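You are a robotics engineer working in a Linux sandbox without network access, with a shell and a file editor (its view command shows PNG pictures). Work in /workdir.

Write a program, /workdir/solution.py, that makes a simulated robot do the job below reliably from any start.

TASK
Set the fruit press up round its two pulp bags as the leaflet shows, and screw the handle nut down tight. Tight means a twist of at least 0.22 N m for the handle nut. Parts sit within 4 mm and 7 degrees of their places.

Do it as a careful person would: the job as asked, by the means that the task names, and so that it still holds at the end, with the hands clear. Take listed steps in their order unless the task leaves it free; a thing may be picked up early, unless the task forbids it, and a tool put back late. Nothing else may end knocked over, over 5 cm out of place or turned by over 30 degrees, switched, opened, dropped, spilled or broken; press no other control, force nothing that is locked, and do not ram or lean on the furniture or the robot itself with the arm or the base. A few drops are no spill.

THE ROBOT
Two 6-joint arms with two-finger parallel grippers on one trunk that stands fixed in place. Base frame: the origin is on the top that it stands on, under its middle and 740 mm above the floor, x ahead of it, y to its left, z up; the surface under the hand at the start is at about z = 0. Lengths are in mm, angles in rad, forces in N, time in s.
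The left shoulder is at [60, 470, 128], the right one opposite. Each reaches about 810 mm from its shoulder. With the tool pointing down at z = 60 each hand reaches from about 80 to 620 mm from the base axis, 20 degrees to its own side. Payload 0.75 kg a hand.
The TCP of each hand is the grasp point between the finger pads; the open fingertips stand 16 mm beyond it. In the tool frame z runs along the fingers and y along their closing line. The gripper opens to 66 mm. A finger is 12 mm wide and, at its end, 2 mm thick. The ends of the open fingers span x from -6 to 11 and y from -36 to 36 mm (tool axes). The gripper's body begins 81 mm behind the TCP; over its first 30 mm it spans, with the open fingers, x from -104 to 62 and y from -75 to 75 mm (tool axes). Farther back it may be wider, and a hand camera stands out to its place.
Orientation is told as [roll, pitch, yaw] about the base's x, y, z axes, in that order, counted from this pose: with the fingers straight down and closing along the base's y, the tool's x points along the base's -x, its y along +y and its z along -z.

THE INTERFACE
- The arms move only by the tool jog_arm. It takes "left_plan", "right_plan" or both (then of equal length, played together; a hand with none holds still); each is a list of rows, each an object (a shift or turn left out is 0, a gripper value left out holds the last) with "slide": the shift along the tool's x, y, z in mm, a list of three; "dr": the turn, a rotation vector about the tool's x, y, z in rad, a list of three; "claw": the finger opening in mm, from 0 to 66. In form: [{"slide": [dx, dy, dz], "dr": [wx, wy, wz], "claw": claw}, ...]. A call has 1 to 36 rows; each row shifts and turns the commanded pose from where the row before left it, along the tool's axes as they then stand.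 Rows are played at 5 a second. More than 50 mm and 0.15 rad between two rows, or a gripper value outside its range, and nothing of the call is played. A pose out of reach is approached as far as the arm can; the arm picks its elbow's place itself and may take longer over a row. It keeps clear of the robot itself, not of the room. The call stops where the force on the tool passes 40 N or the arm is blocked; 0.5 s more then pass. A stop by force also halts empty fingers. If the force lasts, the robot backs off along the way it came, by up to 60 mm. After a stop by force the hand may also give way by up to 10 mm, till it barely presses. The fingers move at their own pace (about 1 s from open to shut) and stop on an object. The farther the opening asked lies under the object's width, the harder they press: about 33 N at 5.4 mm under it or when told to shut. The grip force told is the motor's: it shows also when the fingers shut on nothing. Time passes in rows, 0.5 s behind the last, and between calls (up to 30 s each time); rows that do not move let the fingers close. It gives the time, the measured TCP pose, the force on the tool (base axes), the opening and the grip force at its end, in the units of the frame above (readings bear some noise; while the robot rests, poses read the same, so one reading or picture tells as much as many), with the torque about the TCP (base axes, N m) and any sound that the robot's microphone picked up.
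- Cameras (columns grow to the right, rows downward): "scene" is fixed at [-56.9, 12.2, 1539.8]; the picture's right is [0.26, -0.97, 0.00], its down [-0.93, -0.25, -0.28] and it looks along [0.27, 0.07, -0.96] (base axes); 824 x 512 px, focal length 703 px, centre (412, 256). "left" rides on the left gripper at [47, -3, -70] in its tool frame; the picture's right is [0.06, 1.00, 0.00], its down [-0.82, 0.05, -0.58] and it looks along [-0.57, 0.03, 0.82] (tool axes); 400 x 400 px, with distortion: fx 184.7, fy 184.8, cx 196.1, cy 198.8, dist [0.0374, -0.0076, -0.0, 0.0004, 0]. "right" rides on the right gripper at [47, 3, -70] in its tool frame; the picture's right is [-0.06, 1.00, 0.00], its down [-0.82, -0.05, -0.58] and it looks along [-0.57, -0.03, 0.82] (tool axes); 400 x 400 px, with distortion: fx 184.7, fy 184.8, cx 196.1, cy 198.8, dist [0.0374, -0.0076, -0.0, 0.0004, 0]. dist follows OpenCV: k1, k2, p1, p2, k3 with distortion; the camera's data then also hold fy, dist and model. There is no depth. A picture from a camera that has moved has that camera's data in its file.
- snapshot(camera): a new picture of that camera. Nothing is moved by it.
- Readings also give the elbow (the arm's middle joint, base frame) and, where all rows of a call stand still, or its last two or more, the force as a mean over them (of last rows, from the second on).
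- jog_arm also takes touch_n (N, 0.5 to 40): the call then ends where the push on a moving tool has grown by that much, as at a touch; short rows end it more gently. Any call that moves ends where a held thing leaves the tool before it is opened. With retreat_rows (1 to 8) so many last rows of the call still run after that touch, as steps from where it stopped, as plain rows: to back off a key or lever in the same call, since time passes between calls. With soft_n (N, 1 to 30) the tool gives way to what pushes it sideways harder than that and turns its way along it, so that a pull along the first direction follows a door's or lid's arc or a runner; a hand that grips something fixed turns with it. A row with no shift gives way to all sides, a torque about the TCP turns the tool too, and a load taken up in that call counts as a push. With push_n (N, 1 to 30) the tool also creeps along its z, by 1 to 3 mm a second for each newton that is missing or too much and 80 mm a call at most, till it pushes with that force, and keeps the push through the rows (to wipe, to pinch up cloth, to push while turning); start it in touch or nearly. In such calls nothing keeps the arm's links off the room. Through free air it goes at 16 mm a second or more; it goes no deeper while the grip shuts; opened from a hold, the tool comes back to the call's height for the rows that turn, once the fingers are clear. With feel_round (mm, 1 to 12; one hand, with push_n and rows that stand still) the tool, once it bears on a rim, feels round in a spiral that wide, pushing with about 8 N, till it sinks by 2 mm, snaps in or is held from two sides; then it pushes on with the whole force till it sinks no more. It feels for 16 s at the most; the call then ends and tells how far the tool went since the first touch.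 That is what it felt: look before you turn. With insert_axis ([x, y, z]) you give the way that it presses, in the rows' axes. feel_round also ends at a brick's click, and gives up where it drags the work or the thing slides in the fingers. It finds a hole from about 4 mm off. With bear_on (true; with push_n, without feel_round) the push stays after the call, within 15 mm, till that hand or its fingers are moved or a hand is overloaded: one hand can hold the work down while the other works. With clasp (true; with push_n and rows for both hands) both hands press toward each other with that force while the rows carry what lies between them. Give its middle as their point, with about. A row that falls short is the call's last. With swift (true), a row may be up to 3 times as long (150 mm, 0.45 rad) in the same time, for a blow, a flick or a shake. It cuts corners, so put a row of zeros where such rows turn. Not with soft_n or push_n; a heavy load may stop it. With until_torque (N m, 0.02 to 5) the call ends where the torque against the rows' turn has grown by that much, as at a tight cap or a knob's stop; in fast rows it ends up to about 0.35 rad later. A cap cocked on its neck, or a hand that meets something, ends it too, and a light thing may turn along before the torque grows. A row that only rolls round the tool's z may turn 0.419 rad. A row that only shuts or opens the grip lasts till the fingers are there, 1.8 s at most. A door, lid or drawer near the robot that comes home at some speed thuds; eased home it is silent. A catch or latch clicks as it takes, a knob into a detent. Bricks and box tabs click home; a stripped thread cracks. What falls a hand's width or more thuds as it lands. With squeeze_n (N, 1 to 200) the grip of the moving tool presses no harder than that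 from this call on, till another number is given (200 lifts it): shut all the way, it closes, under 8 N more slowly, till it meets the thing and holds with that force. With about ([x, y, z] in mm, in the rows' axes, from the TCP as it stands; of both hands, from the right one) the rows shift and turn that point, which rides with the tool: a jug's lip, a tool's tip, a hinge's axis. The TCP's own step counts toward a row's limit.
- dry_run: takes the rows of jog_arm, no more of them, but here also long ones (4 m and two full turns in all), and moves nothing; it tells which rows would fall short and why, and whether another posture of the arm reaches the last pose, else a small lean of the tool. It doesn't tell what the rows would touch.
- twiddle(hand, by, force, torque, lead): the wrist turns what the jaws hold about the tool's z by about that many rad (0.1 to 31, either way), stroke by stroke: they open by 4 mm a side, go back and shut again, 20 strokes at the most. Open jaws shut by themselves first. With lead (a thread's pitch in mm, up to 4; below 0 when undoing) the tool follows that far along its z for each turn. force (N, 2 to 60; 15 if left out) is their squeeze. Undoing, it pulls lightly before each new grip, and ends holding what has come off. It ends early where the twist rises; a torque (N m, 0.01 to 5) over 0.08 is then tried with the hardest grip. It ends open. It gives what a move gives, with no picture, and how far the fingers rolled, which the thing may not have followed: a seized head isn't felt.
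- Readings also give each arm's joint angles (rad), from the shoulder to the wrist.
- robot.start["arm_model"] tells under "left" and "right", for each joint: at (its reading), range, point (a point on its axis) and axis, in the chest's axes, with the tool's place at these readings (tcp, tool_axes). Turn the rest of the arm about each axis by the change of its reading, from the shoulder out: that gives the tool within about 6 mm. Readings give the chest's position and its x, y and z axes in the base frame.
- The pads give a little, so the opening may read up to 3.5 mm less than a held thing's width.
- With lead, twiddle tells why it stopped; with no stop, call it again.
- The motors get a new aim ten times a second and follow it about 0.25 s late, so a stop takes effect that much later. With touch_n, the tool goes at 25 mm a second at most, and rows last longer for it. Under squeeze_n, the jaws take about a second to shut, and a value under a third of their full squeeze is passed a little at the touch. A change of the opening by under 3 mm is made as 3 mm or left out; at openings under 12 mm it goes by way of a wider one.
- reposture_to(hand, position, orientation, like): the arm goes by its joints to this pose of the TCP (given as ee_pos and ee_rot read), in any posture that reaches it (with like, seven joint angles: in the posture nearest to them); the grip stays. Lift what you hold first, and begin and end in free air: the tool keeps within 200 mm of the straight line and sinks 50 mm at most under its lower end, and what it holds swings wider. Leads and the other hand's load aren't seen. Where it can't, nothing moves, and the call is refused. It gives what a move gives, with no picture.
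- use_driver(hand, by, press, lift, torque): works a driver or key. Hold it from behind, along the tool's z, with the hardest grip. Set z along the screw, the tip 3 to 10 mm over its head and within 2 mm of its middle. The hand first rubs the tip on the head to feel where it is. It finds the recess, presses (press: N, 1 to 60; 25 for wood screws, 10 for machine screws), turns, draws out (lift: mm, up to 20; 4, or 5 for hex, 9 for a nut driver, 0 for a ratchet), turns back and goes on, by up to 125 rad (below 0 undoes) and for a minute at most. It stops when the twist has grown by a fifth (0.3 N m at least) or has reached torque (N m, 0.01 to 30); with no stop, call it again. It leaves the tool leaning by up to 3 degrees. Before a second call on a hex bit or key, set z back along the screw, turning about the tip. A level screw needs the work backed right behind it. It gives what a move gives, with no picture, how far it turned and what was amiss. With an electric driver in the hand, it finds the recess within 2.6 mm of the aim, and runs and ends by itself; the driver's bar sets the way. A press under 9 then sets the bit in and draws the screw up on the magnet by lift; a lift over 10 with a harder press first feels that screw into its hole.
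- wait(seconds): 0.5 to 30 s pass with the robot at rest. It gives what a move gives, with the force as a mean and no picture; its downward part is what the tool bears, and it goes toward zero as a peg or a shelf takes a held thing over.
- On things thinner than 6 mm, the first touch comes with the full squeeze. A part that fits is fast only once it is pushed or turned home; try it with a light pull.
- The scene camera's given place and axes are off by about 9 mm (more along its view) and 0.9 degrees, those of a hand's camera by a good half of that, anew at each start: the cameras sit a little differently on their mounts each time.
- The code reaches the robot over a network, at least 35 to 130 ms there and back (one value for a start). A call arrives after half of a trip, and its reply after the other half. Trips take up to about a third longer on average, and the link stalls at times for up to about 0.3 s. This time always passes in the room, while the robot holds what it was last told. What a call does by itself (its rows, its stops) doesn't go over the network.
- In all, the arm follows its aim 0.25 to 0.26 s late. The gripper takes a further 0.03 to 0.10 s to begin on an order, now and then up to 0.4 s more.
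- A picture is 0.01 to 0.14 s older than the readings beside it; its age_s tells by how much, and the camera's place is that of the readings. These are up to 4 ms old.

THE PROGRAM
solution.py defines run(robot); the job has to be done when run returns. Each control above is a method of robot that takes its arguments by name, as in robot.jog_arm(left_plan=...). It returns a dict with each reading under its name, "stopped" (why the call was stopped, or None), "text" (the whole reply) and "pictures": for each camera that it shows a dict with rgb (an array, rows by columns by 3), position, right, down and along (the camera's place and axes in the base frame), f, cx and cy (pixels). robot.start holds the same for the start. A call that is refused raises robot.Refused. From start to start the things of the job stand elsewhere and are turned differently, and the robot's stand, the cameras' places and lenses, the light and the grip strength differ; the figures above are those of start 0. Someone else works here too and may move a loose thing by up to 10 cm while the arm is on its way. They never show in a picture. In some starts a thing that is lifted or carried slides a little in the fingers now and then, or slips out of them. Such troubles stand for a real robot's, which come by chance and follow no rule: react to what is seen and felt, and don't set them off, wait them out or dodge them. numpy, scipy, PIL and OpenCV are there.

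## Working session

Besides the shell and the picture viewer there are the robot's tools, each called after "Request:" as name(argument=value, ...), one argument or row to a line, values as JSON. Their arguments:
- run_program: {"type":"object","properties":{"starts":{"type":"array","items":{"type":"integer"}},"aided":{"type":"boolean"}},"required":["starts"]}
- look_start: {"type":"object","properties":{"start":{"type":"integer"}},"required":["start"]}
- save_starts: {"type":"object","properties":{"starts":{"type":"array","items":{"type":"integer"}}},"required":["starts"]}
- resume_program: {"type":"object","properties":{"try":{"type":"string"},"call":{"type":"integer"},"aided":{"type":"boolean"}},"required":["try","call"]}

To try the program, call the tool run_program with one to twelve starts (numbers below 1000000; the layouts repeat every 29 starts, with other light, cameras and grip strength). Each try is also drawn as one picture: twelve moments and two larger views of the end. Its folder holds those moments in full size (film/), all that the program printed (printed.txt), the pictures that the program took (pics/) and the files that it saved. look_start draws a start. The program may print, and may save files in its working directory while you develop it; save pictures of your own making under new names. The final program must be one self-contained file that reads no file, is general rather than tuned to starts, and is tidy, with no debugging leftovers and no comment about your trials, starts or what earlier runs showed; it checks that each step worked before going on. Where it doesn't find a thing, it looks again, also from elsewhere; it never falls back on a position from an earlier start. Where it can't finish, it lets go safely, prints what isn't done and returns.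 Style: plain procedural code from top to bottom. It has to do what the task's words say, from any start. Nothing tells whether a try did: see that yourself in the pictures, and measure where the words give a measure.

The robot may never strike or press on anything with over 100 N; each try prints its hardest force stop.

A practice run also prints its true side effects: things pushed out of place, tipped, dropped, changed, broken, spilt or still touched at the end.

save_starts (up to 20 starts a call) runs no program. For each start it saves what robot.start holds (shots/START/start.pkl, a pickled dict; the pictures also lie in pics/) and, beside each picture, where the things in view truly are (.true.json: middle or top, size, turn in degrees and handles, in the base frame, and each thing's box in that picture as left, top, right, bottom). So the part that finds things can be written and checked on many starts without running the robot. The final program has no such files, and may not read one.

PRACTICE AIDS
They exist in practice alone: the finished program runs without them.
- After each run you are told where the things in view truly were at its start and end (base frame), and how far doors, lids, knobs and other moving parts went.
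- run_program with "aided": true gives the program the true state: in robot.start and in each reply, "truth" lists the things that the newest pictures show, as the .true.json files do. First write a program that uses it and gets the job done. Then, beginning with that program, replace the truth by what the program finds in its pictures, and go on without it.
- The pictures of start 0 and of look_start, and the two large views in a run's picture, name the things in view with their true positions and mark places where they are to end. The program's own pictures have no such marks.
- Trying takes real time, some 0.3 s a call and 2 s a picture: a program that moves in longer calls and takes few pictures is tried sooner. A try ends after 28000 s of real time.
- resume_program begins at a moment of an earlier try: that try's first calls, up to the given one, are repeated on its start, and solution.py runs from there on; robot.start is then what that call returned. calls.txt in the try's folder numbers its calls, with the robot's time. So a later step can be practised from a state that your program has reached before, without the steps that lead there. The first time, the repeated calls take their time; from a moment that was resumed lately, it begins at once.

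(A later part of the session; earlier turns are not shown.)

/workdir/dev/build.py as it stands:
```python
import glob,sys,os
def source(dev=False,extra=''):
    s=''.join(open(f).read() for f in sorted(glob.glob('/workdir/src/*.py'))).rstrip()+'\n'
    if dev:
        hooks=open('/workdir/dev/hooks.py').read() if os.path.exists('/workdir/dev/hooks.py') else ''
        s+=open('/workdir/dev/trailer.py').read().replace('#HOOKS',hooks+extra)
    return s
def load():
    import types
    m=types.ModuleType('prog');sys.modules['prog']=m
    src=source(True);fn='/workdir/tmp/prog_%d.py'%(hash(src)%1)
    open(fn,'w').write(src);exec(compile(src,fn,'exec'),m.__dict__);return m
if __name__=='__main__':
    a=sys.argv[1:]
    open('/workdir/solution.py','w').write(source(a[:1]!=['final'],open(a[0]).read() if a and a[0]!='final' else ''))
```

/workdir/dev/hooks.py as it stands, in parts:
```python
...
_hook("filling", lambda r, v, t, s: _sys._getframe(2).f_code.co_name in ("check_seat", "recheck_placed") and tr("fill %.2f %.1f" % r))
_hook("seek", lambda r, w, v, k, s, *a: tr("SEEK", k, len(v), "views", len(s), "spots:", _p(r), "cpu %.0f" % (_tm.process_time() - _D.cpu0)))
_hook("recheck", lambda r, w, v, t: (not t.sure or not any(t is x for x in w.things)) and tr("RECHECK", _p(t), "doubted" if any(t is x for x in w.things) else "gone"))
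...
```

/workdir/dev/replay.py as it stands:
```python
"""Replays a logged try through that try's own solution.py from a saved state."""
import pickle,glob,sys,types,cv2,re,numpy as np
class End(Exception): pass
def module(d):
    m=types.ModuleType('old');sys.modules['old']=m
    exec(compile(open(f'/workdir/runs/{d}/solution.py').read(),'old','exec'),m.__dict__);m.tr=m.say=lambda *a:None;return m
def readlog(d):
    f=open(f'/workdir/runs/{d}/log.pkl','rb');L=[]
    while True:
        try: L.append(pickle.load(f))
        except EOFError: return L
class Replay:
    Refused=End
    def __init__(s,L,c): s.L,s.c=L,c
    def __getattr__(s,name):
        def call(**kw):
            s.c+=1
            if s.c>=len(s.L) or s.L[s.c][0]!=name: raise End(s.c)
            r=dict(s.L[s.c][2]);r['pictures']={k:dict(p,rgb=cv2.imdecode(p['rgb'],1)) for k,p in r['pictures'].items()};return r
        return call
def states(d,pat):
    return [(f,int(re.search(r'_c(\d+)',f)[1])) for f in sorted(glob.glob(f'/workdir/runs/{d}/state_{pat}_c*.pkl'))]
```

```bash
cd /workdir && cat src/55_fallen.py && cat runs/028_start99/trace.txt | cut -c1-200 | tail -70
```

```text
# ---------------------------------------------------------------- finding things that have fallen

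def evidence(w, views, colour, spot, reach_out):
    """For each cell round a spot, how strongly the views speak for an unknown thing of this colour."""
    axes = [at + np.arange(-reach_out, reach_out, CELL) for at in spot[:2]] + [np.arange(-CELL, 275, CELL)]
    cells = np.stack(np.meshgrid(*axes, indexing="ij"), -1).astype(np.float32)
    votes, voices = np.zeros((2,) + cells.shape[:3], np.float32)
    for view in views:
        depth = depth_of(view, w.things)
        alike = depth_of(view, [thing for thing in w.things if thing.shape.colour == colour])
        match = likeness([colour], view.rgb.astype(np.float32), view.white)[0].astype(np.float32)
        match = np.maximum(match, cv2.dilate(match, np.ones((3, 3))) - 0.3)
        marked = texture(view) * (1 - cv2.dilate(view.known_edges, np.ones((5, 5))))
        news = np.where(alike < np.minimum(depth + 5, NOTHING), 0.1 + 0.6 * marked, 1)
        if colour == "grey":
            news *= np.maximum(marked, cv2.dilate(depth, np.ones((7, 7))) < NOTHING)
        gain = (match * news - 1.5 * (1 - match)).astype(np.float32)
        for rows in np.array_split(np.arange(len(cells)), len(cells) // 20):
            points = apply(inv(view.pose).astype(np.float32), cells[rows].reshape(len(rows), -1, 3))
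            pixels, clear = in_sight(view, points)
            weight = (clear * (points[..., Z] < sample(depth, pixels) + 8)
                      * np.clip((800 - points[..., Z]) / 400, 0, 1)).reshape(votes[rows].shape)
            votes[rows] += weight * sample(gain, pixels).reshape(weight.shape)
            voices[rows] += weight
    volume = Record(values=np.pad((votes / (voices + 1.5))[1:-1, 1:-1, 1:-1], 1, constant_values=-2),
                    origin=cells[0, 0, 0])
    known = np.vstack([w.fixtures] + [apply(thing.pose, thing.shape.skin) for thing in w.things])
    np.minimum.at(volume.values, cell_index(volume, known), -0.3)
    return volume


def cell_index(volume, points):
    index = ((points - volume.origin) / CELL + 0.5).astype(int)
    return tuple(np.moveaxis(np.clip(index, 0, np.array(volume.values.shape) - 1), -1, 0))


def likely_poses(volume, shape, count):
    """Poses of any kind in which the shape fills the volume's best cells, by a random climb."""
    if volume.values.max() < 0.1:
        return []
    random, size = np.random.default_rng(0), 12000
    points = random.choice(shape.skin, 90) - shape.middle
    odds = np.clip(volume.values.ravel().astype(float), 1e-3, None) ** 5
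    seeds = np.unravel_index(random.choice(len(odds), size, p=odds / odds.sum()), volume.values.shape)
    poses = shift(*(volume.origin + CELL * np.transpose(seeds)).T)
    poses[:, :3, :3] = Rotation.from_quat(random.normal(size=(size, 4))).as_matrix()
    poses = poses @ shift(*-random.choice(points, size).T)
    scores = volume.values[cell_index(volume, apply(poses, points))].mean(1)
    for keep, rounds, step in ((3000, 8, 9), (1000, 20, 6), (400, 40, 3), (200, 40, 1.5)):
        best = np.argsort(-scores)[:keep]
        poses, scores = poses[best], scores[best]
        for _ in range(rounds):
            nudge = random.normal(size=(keep, 6)) * step * (random.random((keep, 6)) < 0.45)
            trials = shift(*nudge.T[:3])
            trials[:, :3, :3] = Rotation.from_rotvec(nudge[:, 3:] * 2 / shape.radius).as_matrix()
            trials = poses @ trials
            gains = volume.values[cell_index(volume, apply(trials, points))].mean(1)
            poses[gains > scores], scores = trials[gains > scores], np.maximum(gains, scores)
    chosen, skin = [], cKDTree(shape.skin - shape.middle)
    for pose in poses[np.argsort(-scores)][:(scores > 0.05).sum()]:
        if all(skin.query(apply(inv(other) @ pose, points))[0].max() > 9 for other in chosen):
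            chosen.append(pose)
        if len(chosen) == count:
            break
    return [pose @ shift(*-shape.middle) for pose in chosen]


def mark_known_edges(w, view):
    """Notes where in the picture the edges of the known things run."""
    view.known_edges = np.zeros(view.near.shape, np.uint8)
    for thing in w.things:
        points = apply(inv(view.pose) @ thing.pose, edge_points(view, thing, w.things).points)
        for column, row in np.round(project(view.lens, points)).astype(int).tolist():
            cv2.circle(view.known_edges, (column, row), 2, 1, -1)


def free_fit(w, views, kind, pose):
    """The thing fitted from this pose on, free to tilt and rise, and weighed by what it newly explains."""
    thing = make_thing(w, kind, pose)
    views = views_of(views, some_points(thing.shape, pose), 8)
    for spans in ((6, 4), (3, 2)):
        thing.doubt = twists(shift(*thing.shape.middle)) @ spread(3, 3, 3, 5, 5, 5)
        fit = adjust(views, [thing], w.things + [thing], spans, free_views=False)
    fresh = np.zeros(1)
    for pair in fit.pairs:
        pixels = project(pair.view.lens, apply(inv(pair.view.pose) @ thing.pose, pair.points))
        fresh = np.r_[fresh, pair.support[sample(pair.view.known_edges, pixels[None])[0] == 0]]
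    thing.support, thing.points_seen = fresh.mean(), len(fresh)
    thing.merit = merit_of(w, views, thing)
    thing.weight = thing.merit ** 2 * np.sqrt(len(fresh))
    return thing


def has_sunk(w, nut):
    """Whether the nut has slid down the spindle unturned, as it does only when it is upside down."""
    return on_spindle(w, nut) and middle_of(nut)[Z] - w.tray[Z, 3] < STEPS["nut"].offset[Z] + 10


def come_to_rest(w, views, thing):
    """The fitted thing, set on the table if it seems to lie there, and upright if it may be."""
    shape, pose = thing.shape, thing.pose
    if pose[Z, Z] < 0 and thing.kind in REVERSIBLE:
        pose = pose @ flips(shape)[1]
    if thing.kind == "nut" and pose[Z, Z] > 0 and has_sunk(w, thing):
        pose = pose @ flips(shape)[1]
    feet = corners(*np.c_[shape.low, shape.high][:2], [0])
    if pose[Z, Z] > 0.99 and abs(apply(pose, feet) - apply(grounded(w, pose), feet)).max() < 4:
        return best_fit(w, views, thing.kind, [grounded(w, pose)], 2)
    lowest = apply(pose, shape.skin)[:, Z].min()
    thing.pose = shift(z=-lowest) @ pose if lowest < 2.5 else pose
    return thing


def laid_flat(shape, pose):
    """The pose turned by quarters in all ways about its middle, and set on the table."""
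    turns = np.tile(np.eye(4), (24, 1, 1))
    turns[:, :3, :3] = Rotation.create_group("O").as_matrix()
    poses = pose @ shift(*shape.middle) @ turns @ shift(*-shape.middle)
    return shift(z=-apply(poses, shape.skin)[..., Z].min(1)) @ poses


def plausible(w, thing):
    """Whether a fit is over the table and rests on it or on a known thing."""
    skin, (x, y, _) = apply(thing.pose, thing.shape.skin), middle_of(thing)
    known = cKDTree(np.vstack([apply(item.pose, item.shape.skin) for item in w.things]))
    lowest = skin[:, Z].min()
    return (x > -30 and abs(y) < SIDE_WALLS and lowest > -8
            and (lowest < 5 or known.query(skin[::3], distance_upper_bound=6)[0].min() < 6))


def seek(w, views, kind, spots, reach_out, hints=(), ruled_out=()):
    """The best fit round the spots for one more thing of this kind, whichever way it lies, or None."""
    shape, poses = w.shapes[kind], list(hints)
    for view in views:
        mark_known_edges(w, view)
    for spot in spots:
        volume = evidence(w, views_of(views, points_round(spot), 9), shape.colour, spot, reach_out)
        poses += likely_poses(volume, shape, 8)
    fits = sorted((free_fit(w, views, kind, pose) for pose in poses), key=lambda fit: -fit.weight)
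    poses = [pose for fit in fits[:3] for pose in fit.pose @ flips(shape)[1:]]
    if fits and fits[0].merit < 0.6:
        poses += list(laid_flat(shape, fits[0].pose))
    fits += [free_fit(w, views, kind, pose) for pose in poses]
    for fit in sorted(fits, key=lambda fit: -fit.weight):
        if fit.merit > LEAST_MERIT / 2 and plausible(w, fit) and all(
                norm(middle_of(fit) - place) > 30 for place in ruled_out):
            return come_to_rest(w, views, fit)
    return None
[61 384]    route 33 pts mingap 56
[62 400] travel True left err 4.0
[63 400] travel True right err 6.0
[63 400]    route 12 pts mingap 42
[64 403] travel True left err 3.1
[65 403] travel True right err 6.0
[65 403]    route 29 pts mingap 34
[67 412] travel True left err 4.8
[68 412]    route 59 pts mingap 19
[69 419] travel True left err 2.2
[69 419]    route 51 pts mingap 44
[70 424] travel True right err 4.8
[71 424] travel True left err 1.9
[71 424]    route 21 pts mingap 51
[72 430] travel True right err 3.5
[73 430] travel True left err 2.3
[73 430]    route 25 pts mingap 47
[74 437] travel True right err 1.5
[75 437] travel True left err 2.6
[75 437]    route 15 pts mingap 45
[76 441] travel True right err 2.2
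[77 441] SEEK floor 7 views 1 spots: floor 0.18 at [652. -57.  88.] up [-0.68 -0.56  0.47] cpu 47
[77 441] CLOSELY False False
[77 441] SURVEY missing ['floor']
[77 441]    route 51 pts mingap 43
[78 452] travel True right err 5.8
[78 452]    route 34 pts mingap 42
[79 458] travel True left err 3.0
[80 458]    route 25 pts mingap 60
[81 461] travel True left err 1.0
[82 461]    route 35 pts mingap 60
[84 473] travel True left err 1.6
[85 473]    route 31 pts mingap 60
[87 484] travel True left err 2.7
[88 484]    route 13 pts mingap 54
[89 488] travel True left err 1.9
[90 488]    route 24 pts mingap 58
[91 492] travel True left err 3.6
[92 492]    route 14 pts mingap 60
[93 497] travel True left err 0.6
[94 497]    route 32 pts mingap 35
[95 500] travel True left err 2.6
[96 500]    route 37 pts mingap 25
[97 506] travel True left err 3.1
[98 506]    route 35 pts mingap 28
[100 518] travel True left err 1.2
[101 518]    route 29 pts mingap 43
[102 526] travel True left err 3.0
[102 526]    route 33 pts mingap 41
[103 533] travel True right err 3.4
[104 533]    route 25 pts mingap 60
[105 535] travel True right err 1.9
[106 535]    route 36 pts mingap 60
[108 547] travel True right err 1.9
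[109 547]    route 32 pts mingap 60
[111 559] travel True right err 4.7
[112 559]    route 13 pts mingap 54
[113 562] travel True right err 5.4
[114 562]    route 24 pts mingap 58
[115 567] travel True right err 1.8
[116 567]    route 14 pts mingap 60
[117 571] travel True right err 2.7
[118 571]    route 32 pts mingap 35
[119 574] travel True right err 0.9
[120 574]    route 39 pts mingap 26
[121 580] travel True right err 2.2
[122 580]    route 35 pts mingap 28
[124 592] travel True right err 0.8
[125 592] RECHECK stave 0.29 at [396. 587.  60.] up [-0. -0.  1.] doubted
[125 592] RECHECK stave 0.38 at [501. 364.  40.] up [-0.82 -0.57 -0.01] doubted
```

```bash
cd /workdir && sed -i 's/_hook("seek", lambda r, w, v, k, s, \*a:/_hook("seek", lambda r, w, v, k, s, *a, **kw:/' dev/hooks.py && cat src/85_survey.py src/99_run.py; head -12 runs/028_start99/trace.txt | cut -c1-200
```

```text
# ---------------------------------------------------------------- getting to know the table

# Tool poses of the left arm for the survey: x, y, z, azimuth, tilt, roll; the right one mirrors them.
SURVEY = [(250, 250, 340, -45, 40, 150), (470, 220, 340, -60, 45, 130), (620, 300, 340, -40, 55, 180),
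          (600, 410, 340, 0, 50, 160), (430, 410, 340, 20, 25, 110), (240, 130, 340, -90, 45, 90),
          (300, 410, 340, -30, 0, 0), (330, 200, 330, -70, 55, 0), (330, 400, 340, -100, 40, -60),
          (250, 330, 340, -20, 20, -100), (400, 330, 340, 0, 45, -140)]
TABLE_SPOTS = corners((100, 380, 660), range(-560, 561, 280), [0])


def make_world(robot):
    w = Record(robot=robot, things=[], arms=[], fixtures=fixtures(), tray=None, move=None,
               attempt=None, last_spot=None, surveys=0,
               shapes={kind: entry.make() for kind, entry in KINDS.items()})
    w.grips = {kind: usual_grips(kind, w.shapes[kind]) for kind in GRIPS}
    for name, sense in (("left", -1), ("right", 1)):
        picture, stand = robot.start["pictures"][name], shift(60, -470.0 * sense, 128)
        arm = Record(name=name, sense=sense, stand=stand, offsets=np.zeros(6), errors=np.zeros(18),
                     lead=np.zeros(6), load=None, failures=[], white=np.array([128, 120, 108.0]))
        arm.lens = Record(fx=picture["f"], fy=picture["fy"], cx=picture["cx"], cy=picture["cy"],
                          k1=picture["dist"][0], k2=picture["dist"][1])
        arm.told = Record(sense=sense, stand=stand, offsets=np.zeros(6),
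                          mount=inv(tool_reading(robot.start, arm)) @ camera_pose(picture))
        arm.mount = mount_from_fingers(arm, picture["rgb"], robot.start[name + "_grip_width"])
        w.arms.append(arm)
    take_readings(w, robot.start)
    return w


def swing(w, arm, goal):
    """Moves the joints straight to the goal; for use high above the table."""
    drive(w, arm, np.linspace(arm.joints, goal, 30)[1:], 44)
    return True


def rise_from_start(w):
    for arm in w.arms:
        outward = unit((arm.tool - arm.stand)[:3, 3] * (1, 1, 0))
        lean = step_pose(np.r_[0, 0, 0, np.cross(outward, (0, 0, 25 * DEG)) @ arm.tool[:3, :3]])
        glide(w, arm, shift(z=max(0, 335 - arm.tool[Z, 3])) @ arm.tool @ lean, 25)
    swing(w, w.arms[1], PARKED)


def survey(w, move):
    """Pictures of the whole table from both hands, each time from somewhat other sides."""
    swerve, w.surveys = (0, 20, -20, 10, -10)[w.surveys % 5], w.surveys + 1
    views = []
    for arm in w.arms:
        move(w, other_arm(w, arm), PARKED)
        room, side = room_round(w, arm), -arm.sense
        for x, y, z, azimuth, tilt, roll in SURVEY:
            tool = shift(x, side * y, z) @ leaning(*np.array([
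                side * (azimuth + swerve), tilt, side * roll]) * DEG)
            goal = np.clip(solve_joints(arm, tool), JOINT_LOW + 0.06, JOINT_HIGH - 0.06)
            if (move is swing or clearance(room, arm, goal, arm.opening) > 20) and move(w, arm, goal):
                views.append(look(w, arm))
    return views


def look_round(w, points, lowest, scene, count=7):
    """Pictures of these points from several sides, by the hands that can come near them."""
    views, target = [], points.mean(0)
    arms = sorted(w.arms, key=lambda arm: -norm(arm.stand[:3, 3] - target))
    for arm, wanted in zip(arms, (count // 2, count)):
        other = other_arm(w, arm)
        for attempt in range(wanted - len(views)):
            vantage = plan_view(w, arm, posed(other, PARKED, WIDE_OPEN), make_room(w), scene, points,
                                [view.pose[:3, 3] for view in views], lowest)
            if vantage is not None and go(w, other, PARKED, WIDE_OPEN) and go(w, arm, vantage, WIDE_OPEN):
                views.append(look(w, arm))
    return views


def top_layer(w):
    """The parts in the press that nothing rests on yet."""
    for kind in list(STEPS)[::-1]:
        layer = [thing for thing in of_kind(w, kind) if thing.placed]
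        if layer:
            return [] if kind == "nut" else layer
    return []


def follow_press(w, views):
    """Moves the press in the scene if the views show it pushed aside; tells whether they do."""
    base = of_kind(w, "base")[0]
    guesses = shift(*corners((0, -12, 12), (0, -12, 12), [0]).T) @ base.pose
    found = best_fit(with_things(w, [thing for thing in w.things if thing is not base]),
                     views, "base", guesses)
    if found.merit < LEAST_MERIT or misfit(found.pose, base.pose, circle(100, 50)) < 3.5:
        return False
    push = found.pose @ inv(base.pose)
    w.tray = push @ w.tray
    for thing in w.things:
        if thing is base or thing.placed:
            thing.pose = push @ thing.pose
    return True


def recheck(w, views, thing):
    """Fits a loose thing afresh if the views show its place, and forgets it if it is not there."""
    seen = filling(views, thing, w.things)[1]
    if seen > 0.8 and standing(thing.pose):
        forget(w, thing)
        found = best_fit(w, views, thing.kind, [thing.pose])
        if found.merit > LEAST_MERIT:
            thing.sure = thing.sure and found.merit > 0.6 * thing.merit
            thing.pose, thing.merit = found.pose, found.merit
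            w.things.append(thing)
    elif seen > 0.8:
        thing.sure = False


def recheck_placed(w, views, thing):
    """Casts doubt on a part in the press if the views show that it has been knocked out of place."""
    share, seen = filling(views, thing, w.things)
    trial = make_thing(w, thing.kind, thing.pose, spread(3, 3, 1.5, 2, 2, 6))
    adjust(views, [trial], [trial if item is thing else item for item in w.things], (7, 4, 2), None, False)
    if seen > 0.8 and (share < 0.55 or (trial.support > 0.3 and not sits_in(trial, thing.pose, 1.3))):
        thing.placed = thing.sure = False


def look_closely(w, thing):
    """Looks at a doubtful thing from several sides and finds it afresh; tells whether it is there."""
    scene = [item for item in w.things if item is not thing]
    views = look_round(w, some_points(thing.shape, thing.pose), 60, scene)
    forget(w, thing)
    found = seek(w, views, thing.kind, [middle_of(thing)], thing.shape.radius + 50, [thing.pose])
    if not found or found.merit < LEAST_MERIT:
        return False
    found.regrips = thing.regrips
    w.things.append(found)
    if found.kind == next_kind(w):
        found.placed = any(sits_in(found, seat, 0.8) for place in free_places(w, found.kind) for seat in place)
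    return True


def search(w, views, spots, reach_out):
    """Seeks the missing parts in these views, and looks closely at all that is doubtful."""
    ruled_out = []
    for _ in range(3):
        for kind in (kind for kind in missing(w) if kind in STEPS):
            hints = [fit.pose for fit in standing_fits(w, views, colour_volume(w, views, [kind]), kind)]
            while kind in missing(w):
                found = seek(w, views, kind, spots, reach_out, hints, ruled_out)
                if not found:
                    break
                found.sure = False
                w.things.append(found)
        mistaken = [middle_of(thing) for thing in loose_things(w)
                    if not thing.sure and not look_closely(w, thing)]
        if not mistaken:
            return
        ruled_out += mistaken


def faint(thing):
    """Whether a fallen wooden part is seen so poorly that the rack's bars might have been taken for it."""
    return thing.shape.colour == "wood" and not standing(thing.pose) and thing.merit < 0.55


def challenge(w, views, thing):
    """Puts a clearly better match from anywhere on the table in the place of a faintly seen thing."""
    forget(w, thing)
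    rival = seek(w, views, thing.kind, TABLE_SPOTS, 170, ruled_out=[middle_of(thing)])
    if rival and rival.merit > max(thing.merit, 0.4) + 0.1:
        thing, rival.sure = rival, False
    w.things.append(thing)


def find_again(w, spot):
    """Looks round the spot of a mishap, and then over the whole table if a thing is still in doubt."""
    if spot is not None:
        views = look_round(w, points_round(spot), 165, w.things)
        at_press = norm(w.tray[:2, 3] - spot[:2]) < 200
        if at_press:
            follow_press(w, views)
        for thing in loose_things(w):
            if norm((middle_of(thing) - spot)[:2]) < 260:
                recheck(w, views, thing)
        search(w, views, [spot], 220)
        for thing in top_layer(w) if at_press else []:
            recheck_placed(w, views, thing)
        if not all(thing.sure for thing in loose_things(w)):
            search(w, views, [spot], 220)
    for thing in loose_things(w):
        if not thing.sure:
            look_closely(w, thing)
    if missing(w) or any(map(faint, loose_things(w))):
        views = survey(w, go)
        for thing in loose_things(w) + of_kind(w, "rack"):
            recheck(w, views, thing)
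        discover(w, views, [kind for kind in missing(w) if kind not in STEPS])
        for thing in filter(faint, loose_things(w)):
            challenge(w, views, thing)
        search(w, views, TABLE_SPOTS, 170)


# ---------------------------------------------------------------- the job

def holders(w):
    return [arm for arm in w.arms if arm.load]


def back_out(w, arm):
    """Lifts a load that has not found its place clear of it."""
    move, thing = w.move, arm.load
    if move.stations is not None and norm(thing.pose[:2, 3] - move.seat[:2, 3]) < 15:
        for station in move.stations[::-1]:
            if height_over(thing, station) < 0:
                glide(w, arm, station @ inv(arm.grip), 5)
    elif apply(thing.pose, thing.shape.skin)[:, Z].min() < LIFT / 2:
        glide(w, arm, shift(z=LIFT) @ arm.tool, 8)


def set_down_here(w, arm):
    """Lowers the load until it rests on something, and lets it go."""
    thing = arm.load
    lower(w, arm, shift(z=-apply(thing.pose, thing.shape.skin)[:, Z].min()) @ thing.pose, 0)
    thing.sure = False
    let_go(w, arm, min(arm.opening + GAPE, WIDE_OPEN))


def free_hands(w):
    """Draws the hands back from whatever they are close to, and sets down what they hold."""
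    for arm in w.arms:
        if arm.load:
            back_out(w, arm)
            measure_load(w, arm, None, 10, True)
        elif finger_gap(w, arm) < 12:
            let_go(w, arm, min(max(arm.opening + GAPE, 20), WIDE_OPEN))
    for _ in range(3):
        for arm in holders(w):
            move = plan_held(w, arm, False)
            if move:
                carry_out(w, move)
            else:
                set_down_here(w, arm)


def work_on(w, spot):
    """Carries on with the job after a mishap at this spot, to its end or to the next mishap."""
    free_hands(w)
    find_again(w, spot)
    for _ in range(80):
        if not next_kind(w):
            return screw_down(w)
        w.attempt, w.last_spot, move = None, None, plan_move(w)
        if not move:
            for thing in of_kind(w, next_kind(w)):
                thing.sure = thing.placed or thing.held
            raise RuntimeError(f"a {next_kind(w)} is not to be found or not to be reached")
        if move.thing.kind == "board" and move.goal != "table" and not holders(w):
            straighten_staves(w)
        carry_out(w, move)
    raise RuntimeError("the work does not get on")


def assemble(w):
    """Does the job, trying again after mishaps as long as that gets it further; tells if it is done."""
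    placed, fruitless, spot = 0, 0, None
    while fruitless < 10:
        try:
            work_on(w, spot)
            return True
        except (RuntimeError, w.robot.Refused) as mishap:
            print(f"Mishap: {mishap}.")
        spot, now = w.last_spot, sum(thing.placed for thing in w.things)
        placed, fruitless = max(placed, now), 1 if now > placed else fruitless + 1
        for arm in w.arms:
            arm.failures = arm.failures[-6:] if fruitless > 1 else []
        if w.attempt:
            w.attempt[0].failures.append(w.attempt[1])
        w.attempt = None
    return False


def drop_loads(w):
    for arm in holders(w):
        set_down_here(w, arm)


def park(w):
    for arm in w.arms:
        go(w, arm, PARKED)


def withdraw(w):
    """Leaves the hands empty and clear of the press."""
    for step in (free_hands, drop_loads, park):
        try:
            step(w)
        except (RuntimeError, w.robot.Refused) as mishap:
            print(f"Mishap while withdrawing: {mishap}.")


def run(robot):
    w = make_world(robot)
    rise_from_start(w)
    while not w.things and w.surveys < 3:
        map_table(w, survey(w, swing))
    if w.things and assemble(w):
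        print("The press is set up and its nut is tight.")
    else:
        left = [kind for kind in STEPS
                if sum(thing.placed for thing in of_kind(w, kind)) < KINDS[kind].count]
        print(f"Not done: {''.join(f'placing the {kind}, ' for kind in left)}tightening the nut.")
    withdraw(w)
[0 182] RECOVER [358.15 215.7  317.32] None
[0 182]    route 34 pts mingap 43
[1 189] travel True left err 2.2
[1 189]    route 36 pts mingap 50
[2 196] travel True right err 6.9
[3 196] travel True left err 1.8
[3 196]    route 30 pts mingap 50
[5 206] travel True right err 2.3
[6 206] travel True left err 2.4
[6 206]    route 15 pts mingap 36
[7 210] travel True right err 0.5
[8 210]    route 48 pts mingap 43
```

View /workdir/runs/028_start99/film.png

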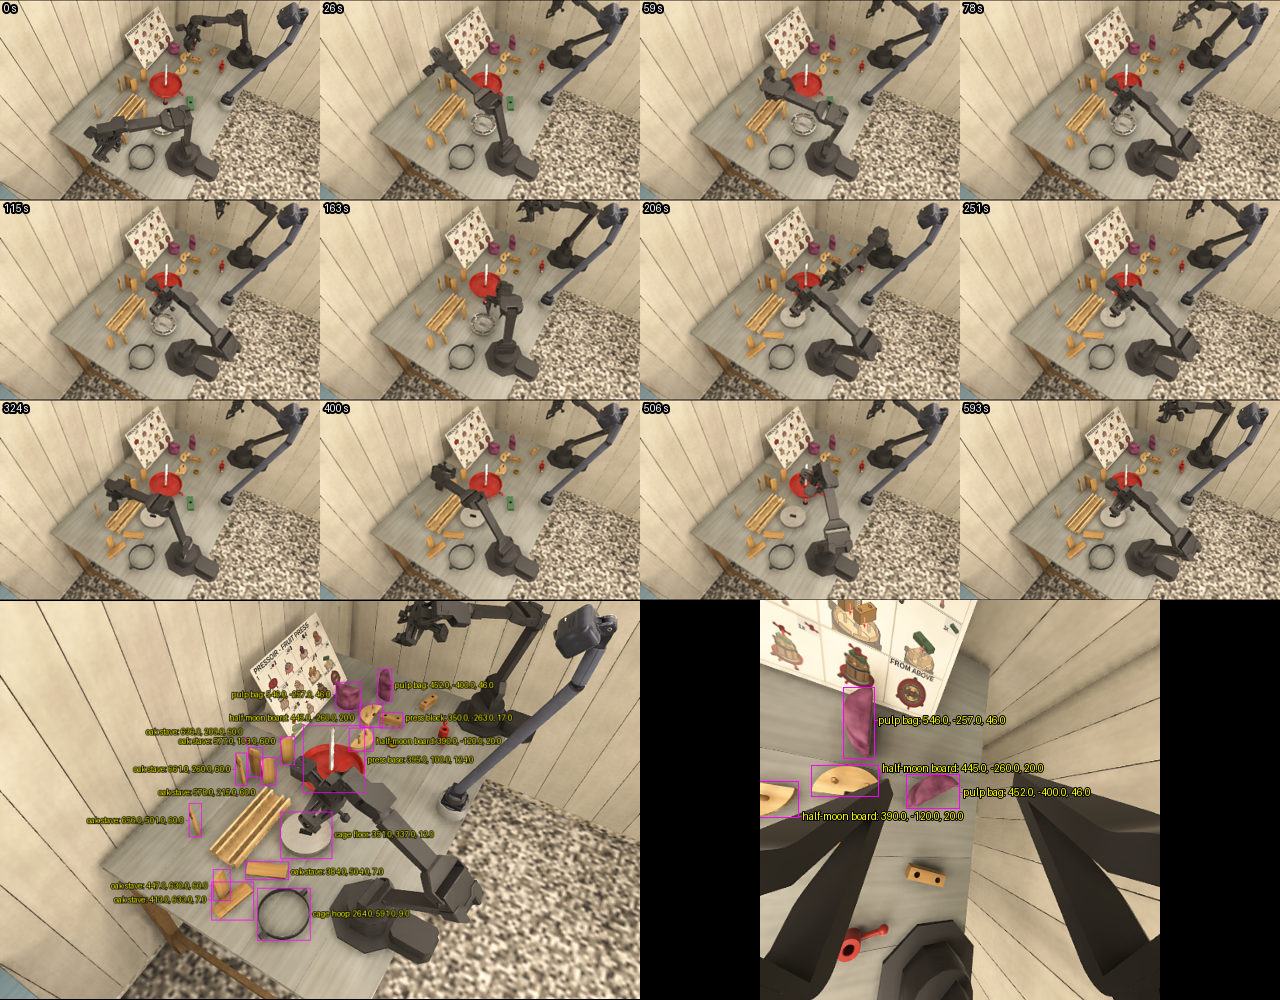

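```bash
cd /workdir && grep -E "RECHECK|SEEK|MOVE|RECOVER|CHECK|CLOSELY|SURVEY" runs/028_start99/trace.txt | cut -c1-200; echo; grep -E "RECHECK|SEEK|MOVE|RECOVER|CHECK|CLOSELY|SURVEY" runs/026_start99/trace.txt | cut -c1-170 | head -50; cat tmp/d4.py; cat dev/logs.py
```

```text
[0 182] RECOVER [358.15 215.7  317.32] None
[17 232] RECHECK stave 0.71 at [395. 368.  60.] up [-0. -0.  1.] gone
[17 232] SEEK floor 7 views 1 spots: floor 0.35 at [773.  21.  21.] up [-0.12 -0.01  0.99] cpu 8
[17 232] SEEK stave 7 views 1 spots: stave 0.42 at [501. 363.  33.] up [ 0.8  -0.61 -0.01] cpu 18
[27 277] SEEK floor 4 views 1 spots: floor 0.21 at [689. -13. 176.] up [ 0.76 -0.44  0.47] cpu 22
[27 277] CLOSELY False False
[45 330] SEEK stave 7 views 1 spots: stave 0.38 at [501. 364.  40.] up [-0.82 -0.57 -0.01] cpu 26
[45 330] CLOSELY True False
[45 330] SEEK floor 7 views 1 spots: floor 0.26 at [771. 467.  32.] up [-0.22  0.13 -0.97] cpu 30
[61 384] SEEK floor 7 views 1 spots: floor 0.15 at [784. 457.  68.] up [ 0.75 -0.06 -0.66] cpu 36
[61 384] CLOSELY False False
[61 384] SEEK floor 7 views 1 spots: floor 0.20 at [641.  -4.  20.] up [0.08 0.06 0.99] cpu 41
[77 441] SEEK floor 7 views 1 spots: floor 0.18 at [652. -57.  88.] up [-0.68 -0.56  0.47] cpu 47
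[77 441] CLOSELY False False
[77 441] SURVEY missing ['floor']
[125 592] RECHECK stave 0.29 at [396. 587.  60.] up [-0. -0.  1.] doubted
[125 592] RECHECK stave 0.38 at [501. 364.  40.] up [-0.82 -0.57 -0.01] doubted

[3 8] SURVEY missing ['base', 'rack', 'leaflet', 'floor', 'bag', 'hoop', 'plate', 'washer', 'nut', 'stave', 'board', 'block']
[53 129] RECOVER None None
[53 129] ==== MOVE 1 floor left press usual tilt 30/30 w 56 from [266. 354.  12.] to [399. 104.  50.] lift [ 0.  0. 38.] cpu 43
[61 182] RECOVER [358.15 215.7  317.32] Mishap: a floor slipped out of the left hand.
[78 232] RECHECK stave 0.71 at [395. 368.  60.] up [-0. -0.  1.] gone
[78 232] SEEK floor 7 views 1 spots: floor 0.24 at [787.  10.  25.] up [0.13 0.11 0.99] cpu 51
[78 232] SEEK stave 7 views 1 spots: stave 0.41 at [501. 343.  32.] up [ 0.77 -0.63 -0.02] cpu 61
[88 276] SEEK floor 4 views 1 spots: floor 0.22 at [709. -18. 193.] up [0.56 0.66 0.49] cpu 64
[88 276] CLOSELY False False
[106 330] SEEK stave 7 views 1 spots: stave 0.44 at [500. 374.  25.] up [ 0.12 -0.99 -0.05] cpu 67
[106 330] CLOSELY True False
[106 330] SEEK floor 7 views 1 spots: floor 0.22 at [774. 399.  30.] up [ 0.17 -0.16 -0.97] cpu 72
[120 379] SEEK floor 7 views 1 spots: floor 0.19 at [784. 422.  69.] up [-0.4   0.64  0.65] cpu 76
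[120 379] CLOSELY False False
[120 379] SEEK floor 7 views 1 spots: floor 0.19 at [ 565. -106.   12.] up [ 0. -0.  1.] cpu 81
[135 431] SEEK floor 7 views 1 spots: floor 0.19 at [ 627. -102.  104.] up [ 0.57 -0.82  0.02] cpu 86
[135 431] CLOSELY False False
[135 431] SURVEY missing ['floor']
[183 583] RECHECK stave 0.64 at [396. 571.  60.] up [-0. -0.  1.] gone
[183 583] RECHECK stave 0.44 at [500. 374.  25.] up [ 0.12 -0.99 -0.05] doubted
[183 583] SEEK floor 20 views 15 spots: floor 0.84 at [348. 342.  12.] up [-0. -0. -1.] cpu 107
[183 583] SEEK stave 20 views 15 spots: stave 0.78 at [380. 510.   7.] up [-1.   -0.05  0.  ] cpu 130
[200 664] SEEK stave 7 views 1 spots: stave 0.36 at [506. 411.  40.] up [-0.25 -0.97 -0.02] cpu 135
[200 664] CLOSELY True False
[219 723] SEEK floor 7 views 1 spots: floor 0.53 at [348. 342.  14.] up [-0.    0.02 -1.  ] cpu 141
[219 723] CLOSELY True False
[234 767] SEEK stave 7 views 1 spots: stave 0.79 at [380. 510.   7.] up [-1.   -0.07  0.  ] cpu 144
[234 767] CLOSELY True False
[234 767] ==== MOVE 2 stave left table AWKWARD slant 0 tilt 53/40 w 9 from [506. 411.  40.] to [155. 275.   0.] lift [ 0.  0. 38.] cpu 145
[236 776] RECOVER [515.75 515.31  89.35] Mishap: a stave is no longer as it was.
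[250 806] RECHECK stave 0.36 at [506. 411.  40.] up [-0.25 -0.97 -0.02] doubted
[250 806] RECHECK floor 0.53 at [348. 342.  14.] up [-0.    0.02 -1.  ] doubted
[250 806] RECHECK stave 0.79 at [380. 510.   7.] up [-1.   -0.07  0.  ] doubted
[264 837] SEEK stave 7 views 1 spots: stave 0.33 at [504. 412.  41.] up [-0.19  0.98  0.  ] cpu 151
[264 837] CLOSELY True False
[281 896] SEEK floor 7 views 1 spots: floor 0.57 at [348. 341.  13.] up [ 0.01 -0.01 -1.  ] cpu 157
[281 896] CLOSELY True False
[295 940] SEEK stave 7 views 1 spots: stave 0.78 at [380. 509.   7.] up [-1.   -0.09 -0.  ] cpu 160
[295 940] CLOSELY True False
[295 940] ==== MOVE 3 stave left table AWKWARD slant 0 tilt 32/60 w 9 from [504. 412.  41.] to [155. 275.   0.] lift [ 0.  0. 38.] cpu 160
[304 956] RECOVER [512.47 337.67  98.31] Mishap: the grip on a stave missed.
[320 1009] RECHECK stave 0.30 at [501. 411.  41.] up [-0.19  0.98  0.  ] doubted
[320 1009] RECHECK floor 0.57 at [348. 341.  13.] up [ 0.01 -0.01 -1.  ] doubted
[320 1009] RECHECK stave 0.78 at [380. 509.   7.] up [-1.   -0.09 -0.  ] doubted
[336 1052] SEEK stave 7 views 1 spots: stave 0.41 at [500. 400.  26.] up [-0.07  1.    0.03] cpu 167
[336 1052] CLOSELY True False
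[354 1110] SEEK floor 7 views 1 spots: floor 0.58 at [348. 342.  14.] up [ 0.02 -0.02 -1.  ] cpu 174
[354 1110] CLOSELY True False
[368 1152] SEEK stave 7 views 1 spots: stave 0.83 at [380. 510.   7.] up [-1.   -0.07  0.  ] cpu 176
[368 1152] CLOSELY True False
import sys;sys.path.insert(0,'dev')
from replay import *
import build
m=build.load();globals().update({k:v for k,v in vars(m).items() if k[0]!='_' and k not in('print','End','states')})
m.tr=m.say=lambda *a:None
from surv import draw
def views(w,L,calls):
    V=[]
    for c in calls:
        n,kw,r=L[c]
        if n!='snapshot': continue
        take_readings(w,[x[2] for x in L[:c] if 'left_ee_pos' in x[2]][-1]);arm=[a for a in w.arms if a.name==kw['camera']][0]
        p=r['pictures'][arm.name];V.append(make_view(w,arm,dict(p,rgb=cv2.imdecode(p['rgb'],1))))
    return V
if __name__=='__main__':
    L=readlog('023_start68');w=load_state('runs/022_start68/state_17_board_c485.pkl')
    V=views(w,L,range(1,11));fit_to_press(w,V,[],6);print([round(v.support,2) for v in V])
    for t in of_kind(w,'stave'):
        a=round(heading(inv(w.tray)@t.pose)/DEG/45)*45%360;seat=w.tray@turn(Z,a*DEG)@shift(66.5,0,7.2)
        print(a,m._d(seat,t.pose))
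        if a==270:
          for base in (t.pose,seat):
            for lean in (0,2.5,4,5,6,7):
              tr=make_thing(w,'stave',base@turn(Y,-lean*DEG),spread(.4,.6,.4,.6,1.2,1))
              adjust(V,[tr],[tr if i is t else i for i in w.things],(3,2),None,False)
              print('   ',lean,m._d(seat,tr.pose),'%.2f'%tr.support,tr.points_seen)
    ims=[draw(v,w.things,2,(50,0,350,300)) for v in V]
    cv2.imwrite('tmp/a.png',np.vstack([np.hstack(ims[:2]),np.hstack(ims[2:])])[...,::-1])
from surv import *
def readlog(d,pics=False):
    f=open(glob.glob(f'/workdir/runs/{d}/log.pkl')[0],'rb');L=[]
    while True:
        try: n,kw,r=pickle.load(f)
        except EOFError: return L
        if pics:
            for p in r['pictures'].values(): p['rgb']=cv2.imdecode(p['rgb'],1)
        L.append((n,kw,r))
def lags(d):
    L=readlog(d);out={}
    for h,s in (('left',-1),('right',1)):
        a=Record(sense=s,stand=shift(60,-470.*s,128),offsets=np.zeros(6));aim=rp(L[0][2],h);R=[]
        for i,(n,kw,r) in enumerate(L):
            if n!='jog_arm': continue
            path=[aim]
            for row in kw.get(h+'_plan',[]):
                aim=aim@step_pose(np.r_[row.get('slide',[0]*3),row.get('dr',[0]*3)]);path.append(aim)
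            if r['stopped']: break
            R.append(Record(i=i,t=r['time'],moved=h+'_plan' in kw,c=solve_joints(a,np.array(path)),q=solve_joints(a,rp(r,h)),F=np.array(r[h+'_ft_force']),w=r[h+'_grip_width'],gf=r[h+'_gripper_force'],aim=aim,M=rp(r,h)))
        out[h]=R
    return out
def world_from(L):
    return make_world(Record(start=L[0][2]))
def views_from(w,L,idx=None):
    V=[]
    for i,(n,kw,r) in enumerate(L):
        if 'left_ee_pos' in r: take_readings(w,r)
        if n=='snapshot' and (idx is None or i in idx) and kw['camera']!='scene':
            a=w.arms[kw['camera']=='right'];v=make_view(w,a,r['pictures'][a.name]);v.i=i;V.append(v)
    return V
def state(d,n):
    return load_state(glob.glob(f'/workdir/runs/{d}/state_{n:02d}_*')[0],None)
```

```bash
cd /workdir && cat src/50_search.py
```

```text
# ---------------------------------------------------------------- searching the table

CELL = 4.0
LEVELS = np.array([5, 13, 21, 31, 44, 60, 82, 108.0])
LEAST_MERIT = 0.27
NOTHING = 5000.0


def depth_of(view, things):
    """For each pixel, how far the nearest of these things is; they come out a little too wide."""
    depth = np.full(np.array(view.near.shape) // 2, NOTHING, np.float32)
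    for thing in things:
        points = apply(inv(view.pose) @ thing.pose, thing.shape.skin)
        pixels = (project(view.lens, points) + 0.5) / 2
        inside = ((pixels >= 0) & (pixels < depth.shape[::-1])).all(1) & (points[:, Z] > 20)
        np.minimum.at(depth, tuple(pixels[inside].astype(int).T[::-1]), points[inside, Z].astype(np.float32))
    return cv2.erode(depth, np.ones((3, 3))).repeat(2, 0).repeat(2, 1)


def texture(view):
    """How busy the picture is round each pixel, from 0 to 1."""
    contrast = cv2.morphologyEx(view.rgb[..., 1], cv2.MORPH_GRADIENT, np.ones((5, 5)))
    return ramp(contrast / view.white[1] - 0.2, 0.25)


def colour_volume(w, views, kinds):
    """For each cell above the table, the share of the views that see a kind's colour there.

    Where a view shows a known thing of that colour, it has no say.
    """
    colours = sorted({w.shapes[kind].colour for kind in kinds})
    xs, ys = np.arange(30, 830, CELL), np.arange(-720, 740, CELL)
    cells = np.stack(np.meshgrid(xs, ys, LEVELS, indexing="ij"), -1).astype(np.float32)
    cells = cells.reshape(len(xs), -1, 3)
    tallies = np.zeros((len(colours), 2) + cells.shape[:2], np.float32)
    for view in views:
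        image = view.rgb.astype(np.float32)
        points = apply(inv(view.pose).astype(np.float32), cells)
        pixels, clear = in_sight(view, points)
        weight = clear * np.clip((800 - norm(points, axis=-1)) / 400, 0, 1)
        for (votes, total), colour, match in zip(tallies, colours, likeness(colours, image, view.white)):
            if colour == "grey":
                match = match * texture(view)
            known = depth_of(view, [thing for thing in w.things if thing.shape.colour == colour])
            voice = weight * (sample(cv2.dilate(known, np.ones((3, 3))), pixels) >= NOTHING)
            votes += voice * sample(match.astype(np.float32), pixels)
            total += voice
    shares = (tallies[:, 0] / (tallies[:, 1] + 0.15)).reshape(len(colours), len(xs), len(ys), -1)
    return Record(xs=xs, ys=ys, shares=dict(zip(colours, shares)))


def template(shape, pose):
    """What the colour volume should hold round a thing: weights, level by level, summing to 0."""
    half = int((shape.radius + norm(shape.middle[:2])) / CELL) + 6
    cells = np.stack(np.meshgrid(*[np.arange(-half, half + 1) * CELL] * 2, indexing="ij"), -1)
    skin = apply(pose, shape.skin)
    size = int(half * CELL + 260) // 2
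    share = np.zeros((len(LEVELS),) + cells.shape[:2], np.float32)
    for slant in -arc(0.8, np.pi / 3 if shape.colour == "pale" else np.pi * 5 / 6, 6):
        shadow = np.zeros((2 * size, 2 * size), np.float32)
        spots = np.round((skin[:, :2] - skin[:, 2:] * slant) / 2).astype(int) + size
        shadow[spots[:, Y], spots[:, X]] = 1
        shadow = cv2.morphologyEx(shadow, cv2.MORPH_CLOSE, np.ones((3, 3)))
        share += [sample(shadow, (cells - z * slant) / 2 + size) / 6 for z in LEVELS]
    core = share ** 4
    around = cv2.dilate((core.max(0) > 0.5).astype(np.uint8), np.ones((9, 9)))
    halo = (1 - share) ** 4 * around * (LEVELS < skin[:, Z].max() + 30)[:, None, None]
    return core / core.sum() - halo / halo.sum()


def candidates(volume, shape, poses, count):
    """The places where the volume looks most like the thing in one of these poses, best first."""
    shares = np.ascontiguousarray(np.moveaxis(volume.shares[shape.colour], -1, 0))
    scores = np.array([sum(cv2.filter2D(level, -1, weights, borderType=cv2.BORDER_CONSTANT)
                           for level, weights in zip(shares, template(shape, pose)) if weights.any())
                       for pose in poses])
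    best = scores.max(0)
    peaks = np.argwhere((best == cv2.dilate(best, np.ones((9, 9)))) & (best > 0.03))
    peaks = peaks[np.argsort(-best[tuple(peaks.T)])[:count]]
    return [shift(volume.xs[i], volume.ys[j]) @ poses[scores[:, i, j].argmax()] for i, j in peaks]


def make_thing(w, kind, pose, doubt=None):
    return Record(kind=kind, shape=w.shapes[kind], pose=pose, doubt=doubt, held=False,
                  placed=False, sure=True, regrips=0, support=0.0, points_seen=0, merit=0.0)


def of_kind(w, kind):
    return [thing for thing in w.things if thing.kind == kind]


def forget(w, thing):
    w.things = [item for item in w.things if item is not thing]


def middle_of(thing):
    return apply(thing.pose, thing.shape.middle)[0]


def resting_doubt(pose, distance, degrees, height=0.01):
    """Uncertainty of a thing that may shift and turn on what it rests on."""
    level = pose[:3, :3].T
    return block_diag(level, level) @ spread(distance, distance, height, height / 3, height / 3,
                                             degrees)


def some_points(shape, pose, count=60):
    return apply(pose, shape.skin[::len(shape.skin) // count])


def points_round(spot):
    return np.vstack([circle(radius, 25, 12, spot[:2]) for radius in (30, 80, 130)])


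def views_of(views, points, count):
    """The views that show most of these points, and from nearest by."""
    seen = [apply(inv(view.pose), points) for view in views]
    worth = np.array([(in_sight(view, spots)[1] / norm(spots, axis=1) ** 2).sum()
                      for view, spots in zip(views, seen)])
    return [views[k] for k in np.argsort(-worth)[:count] if worth[k] > 0]


def filling(views, thing, scene):
    """The share of the thing's visible skin that has its colour, and how much of it is visible."""
    skin = some_points(thing.shape, thing.pose, 150)
    others, matches = [item for item in scene if item is not thing], [np.zeros(0)]
    for view in views:
        points = apply(inv(view.pose), skin)
        pixels, clear = in_sight(view, points)
        clear[clear] = ~hidden(view, points[clear], others)
        rgb = sample(view.rgb, pixels + circle(1, 0, 4)[:, None, :2])[:, clear].astype(np.float32)
        matches.append(likeness([thing.shape.colour], rgb, view.white)[0].max(0))
    matches = np.concatenate(matches)
    return matches.sum() / (len(matches) + 1), len(matches) / len(skin)


def merit_of(w, views, thing):
    """How well a fitted thing agrees with the views in edges and colour, from 0 to 1."""
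    return thing.support * filling(views, thing, w.things)[0] * min(1, thing.points_seen / 150)


def overlaps(thing, others):
    """Whether the thing would share its room with another."""
    skin = apply(thing.pose, thing.shape.skin[::5])
    for other in others:
        local = apply(inv(other.pose), skin)
        inside = ((local > other.shape.low - 4) & (local < other.shape.high + 4)).all(1).mean()
        if inside > (0.15 if other.kind == thing.kind else 0.45):
            return True
    return False


def best_fit(w, views, kind, guesses, slack=4):
    """The thing of this kind that fits the views best, starting from each guess of its pose."""
    views = views_of(views, some_points(w.shapes[kind], guesses[0]), 9)
    trials = [make_thing(w, kind, pose, resting_doubt(pose, slack, 12)) for pose in guesses]
    for spans, keep in (((slack + 3, 4), 3), ((3, 2), 1)):
        for trial in trials:
            adjust(views, [trial], w.things + [trial], spans, free_views=False)
        trials = sorted(trials, key=lambda trial: -trial.support)[:keep]
    trials[0].merit = merit_of(w, views, trials[0])
    return trials[0]


def standing(pose):
    """Whether a thing stands upright on the table or in the rack."""
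    return pose[Z, Z] > 0.995 and pose[Z, 3] < RACK_FLOOR + 5


def grounded(w, pose):
    """The nearest pose that stands upright on the table or in the rack."""
    in_rack = any((abs(inv(rack.pose) @ pose)[:2, 3] < (54, 148)).all() for rack in of_kind(w, "rack"))
    return shift(*pose[:2, 3], RACK_FLOOR * in_rack) @ turn(Z, heading(pose))


def rack_guesses(w):
    """For each stretch of the rack, poses in which a stave could stand there; colour does not show it."""
    x, y, yaw = np.vstack([corners([0], (0, -14, 14), range(0, 360, 30)),
                           corners((-34.2, 34.2), (0, -14, 14), (0, 180))]).T
    return [rack.pose @ shift(x, y + stretch, RACK_FLOOR) @ turn(Z, yaw * DEG)
            for rack in of_kind(w, "rack") for stretch in range(-126, 127, 42)]


def look_alikes(kind, pose):
    """This pose of a thing, and others that are easily mistaken for it."""
    if kind == "stave" and standing(pose):
        return [pose, *pose @ shift(np.array([0, -4, -8])) @ turn(Z, np.pi)]
    return [pose]


def guesses_near(w, kind, pose):
    """Poses to start fitting from, for a thing that the colour volume puts about here."""
    if kind == "leaflet":
        return pose @ shift(y=np.arange(-180, 181, 15))
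    step = {"base": 15, "floor": 15, "hoop": 15, "bag": 60, "stave": 60}.get(kind, 180)
    spins = turn(Z, np.arange(0, KINDS[kind].period, step) * DEG)
    return (grounded(w, pose) if kind == "stave" else pose) @ spins


def missing(w):
    return [kind for kind, entry in KINDS.items() if len(of_kind(w, kind)) < entry.count]


def standing_fits(w, views, volume, kind, slack=4):
    """Fits for the missing things of this kind, where the volume hints that they stand; best first."""
    wanted = KINDS[kind].count - len(of_kind(w, kind))
    fixed = kind in ("rack", "leaflet")
    yaws = np.arange(-12, 13, 4) if fixed else np.arange(0, KINDS[kind].period, 30)
    spots = [pose for pose in candidates(volume, w.shapes[kind], turn(Z, yaws * DEG), 30)
             if not overlaps(make_thing(w, kind, pose), w.things)]
    guesses = [guesses_near(w, kind, pose) for pose in spots[:2 * wanted + (10 if kind == "stave" else 3)]]
    if kind == "stave":
        guesses += rack_guesses(w)
    return sorted((best_fit(w, views, kind, poses, slack) for poses in guesses), key=lambda thing: -thing.merit)


def discover(w, views, kinds, slack=4):
    """Adds the missing things of these kinds to the scene, as far as the views show them standing."""
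    volume = colour_volume(w, views, kinds) if kinds else None
    for kind in kinds:
        for thing in standing_fits(w, views, volume, kind, slack):
            if kind in missing(w) and thing.merit > LEAST_MERIT / 2 and not overlaps(thing, w.things):
                pose = grounded(w, thing.pose) if kind == "stave" else thing.pose
                thing = best_fit(w, views, kind, look_alikes(kind, pose), 2)
                if thing.merit > LEAST_MERIT:
                    w.things.append(thing)


def recalibrate(w, views, spans, slack):
    """Fits the arms' joint offsets, mounts and stands so that all views agree on the things."""
    for thing in w.things:
        thing.doubt = resting_doubt(thing.pose, slack, 3)
    fit = adjust(views, w.things, w.things, spans, calibrate=True)
    for arm in w.arms:
        error = fit.unknowns[fit.slots[arm.name]]
        arm.errors = arm.errors + error
        arm.offsets = JOINT_DOUBT * arm.errors[:6]
        arm.mount = step_pose(MOUNT_DOUBT @ error[6:12]) @ arm.mount
        arm.stand = arm.stand @ step_pose(STAND_DOUBT @ error[12:])
    for view in views:
        view.pose = tool_pose(view.arm, view.joints) @ view.arm.mount


def map_table(w, views):
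    """Finds the press, calibrates the arms on it and on the bulky things, then finds the rest."""
    balance_white(w, views)
    volume = colour_volume(w, views, ["base"])
    spots = candidates(volume, w.shapes["base"], [np.eye(4)], 1)
    if not spots:
        return
    w.things = [make_thing(w, "base", spots[0])]
    for spans in ((30, 20), (16, 10), (8, 5)):
        recalibrate(w, views, spans, 15)
    guesses = guesses_near(w, "base", w.things.pop().pose)
    w.things = [best_fit(w, views, "base", guesses)]
    recalibrate(w, views, (6, 4), 10)
    discover(w, views, ("rack", "bag", "plate", "floor"), 8)
    for spans in ((10, 6), (5, 3)):
        recalibrate(w, views, spans, 10)
    w.things = of_kind(w, "base") + of_kind(w, "rack")
    for spans in ((5, 3), (3, 2)):
        discover(w, views, missing(w))
        recalibrate(w, views, spans, 6)
    recalibrate(w, views, (2, 2), 6)
    w.tray = of_kind(w, "base")[0].pose @ shift(z=49)
```

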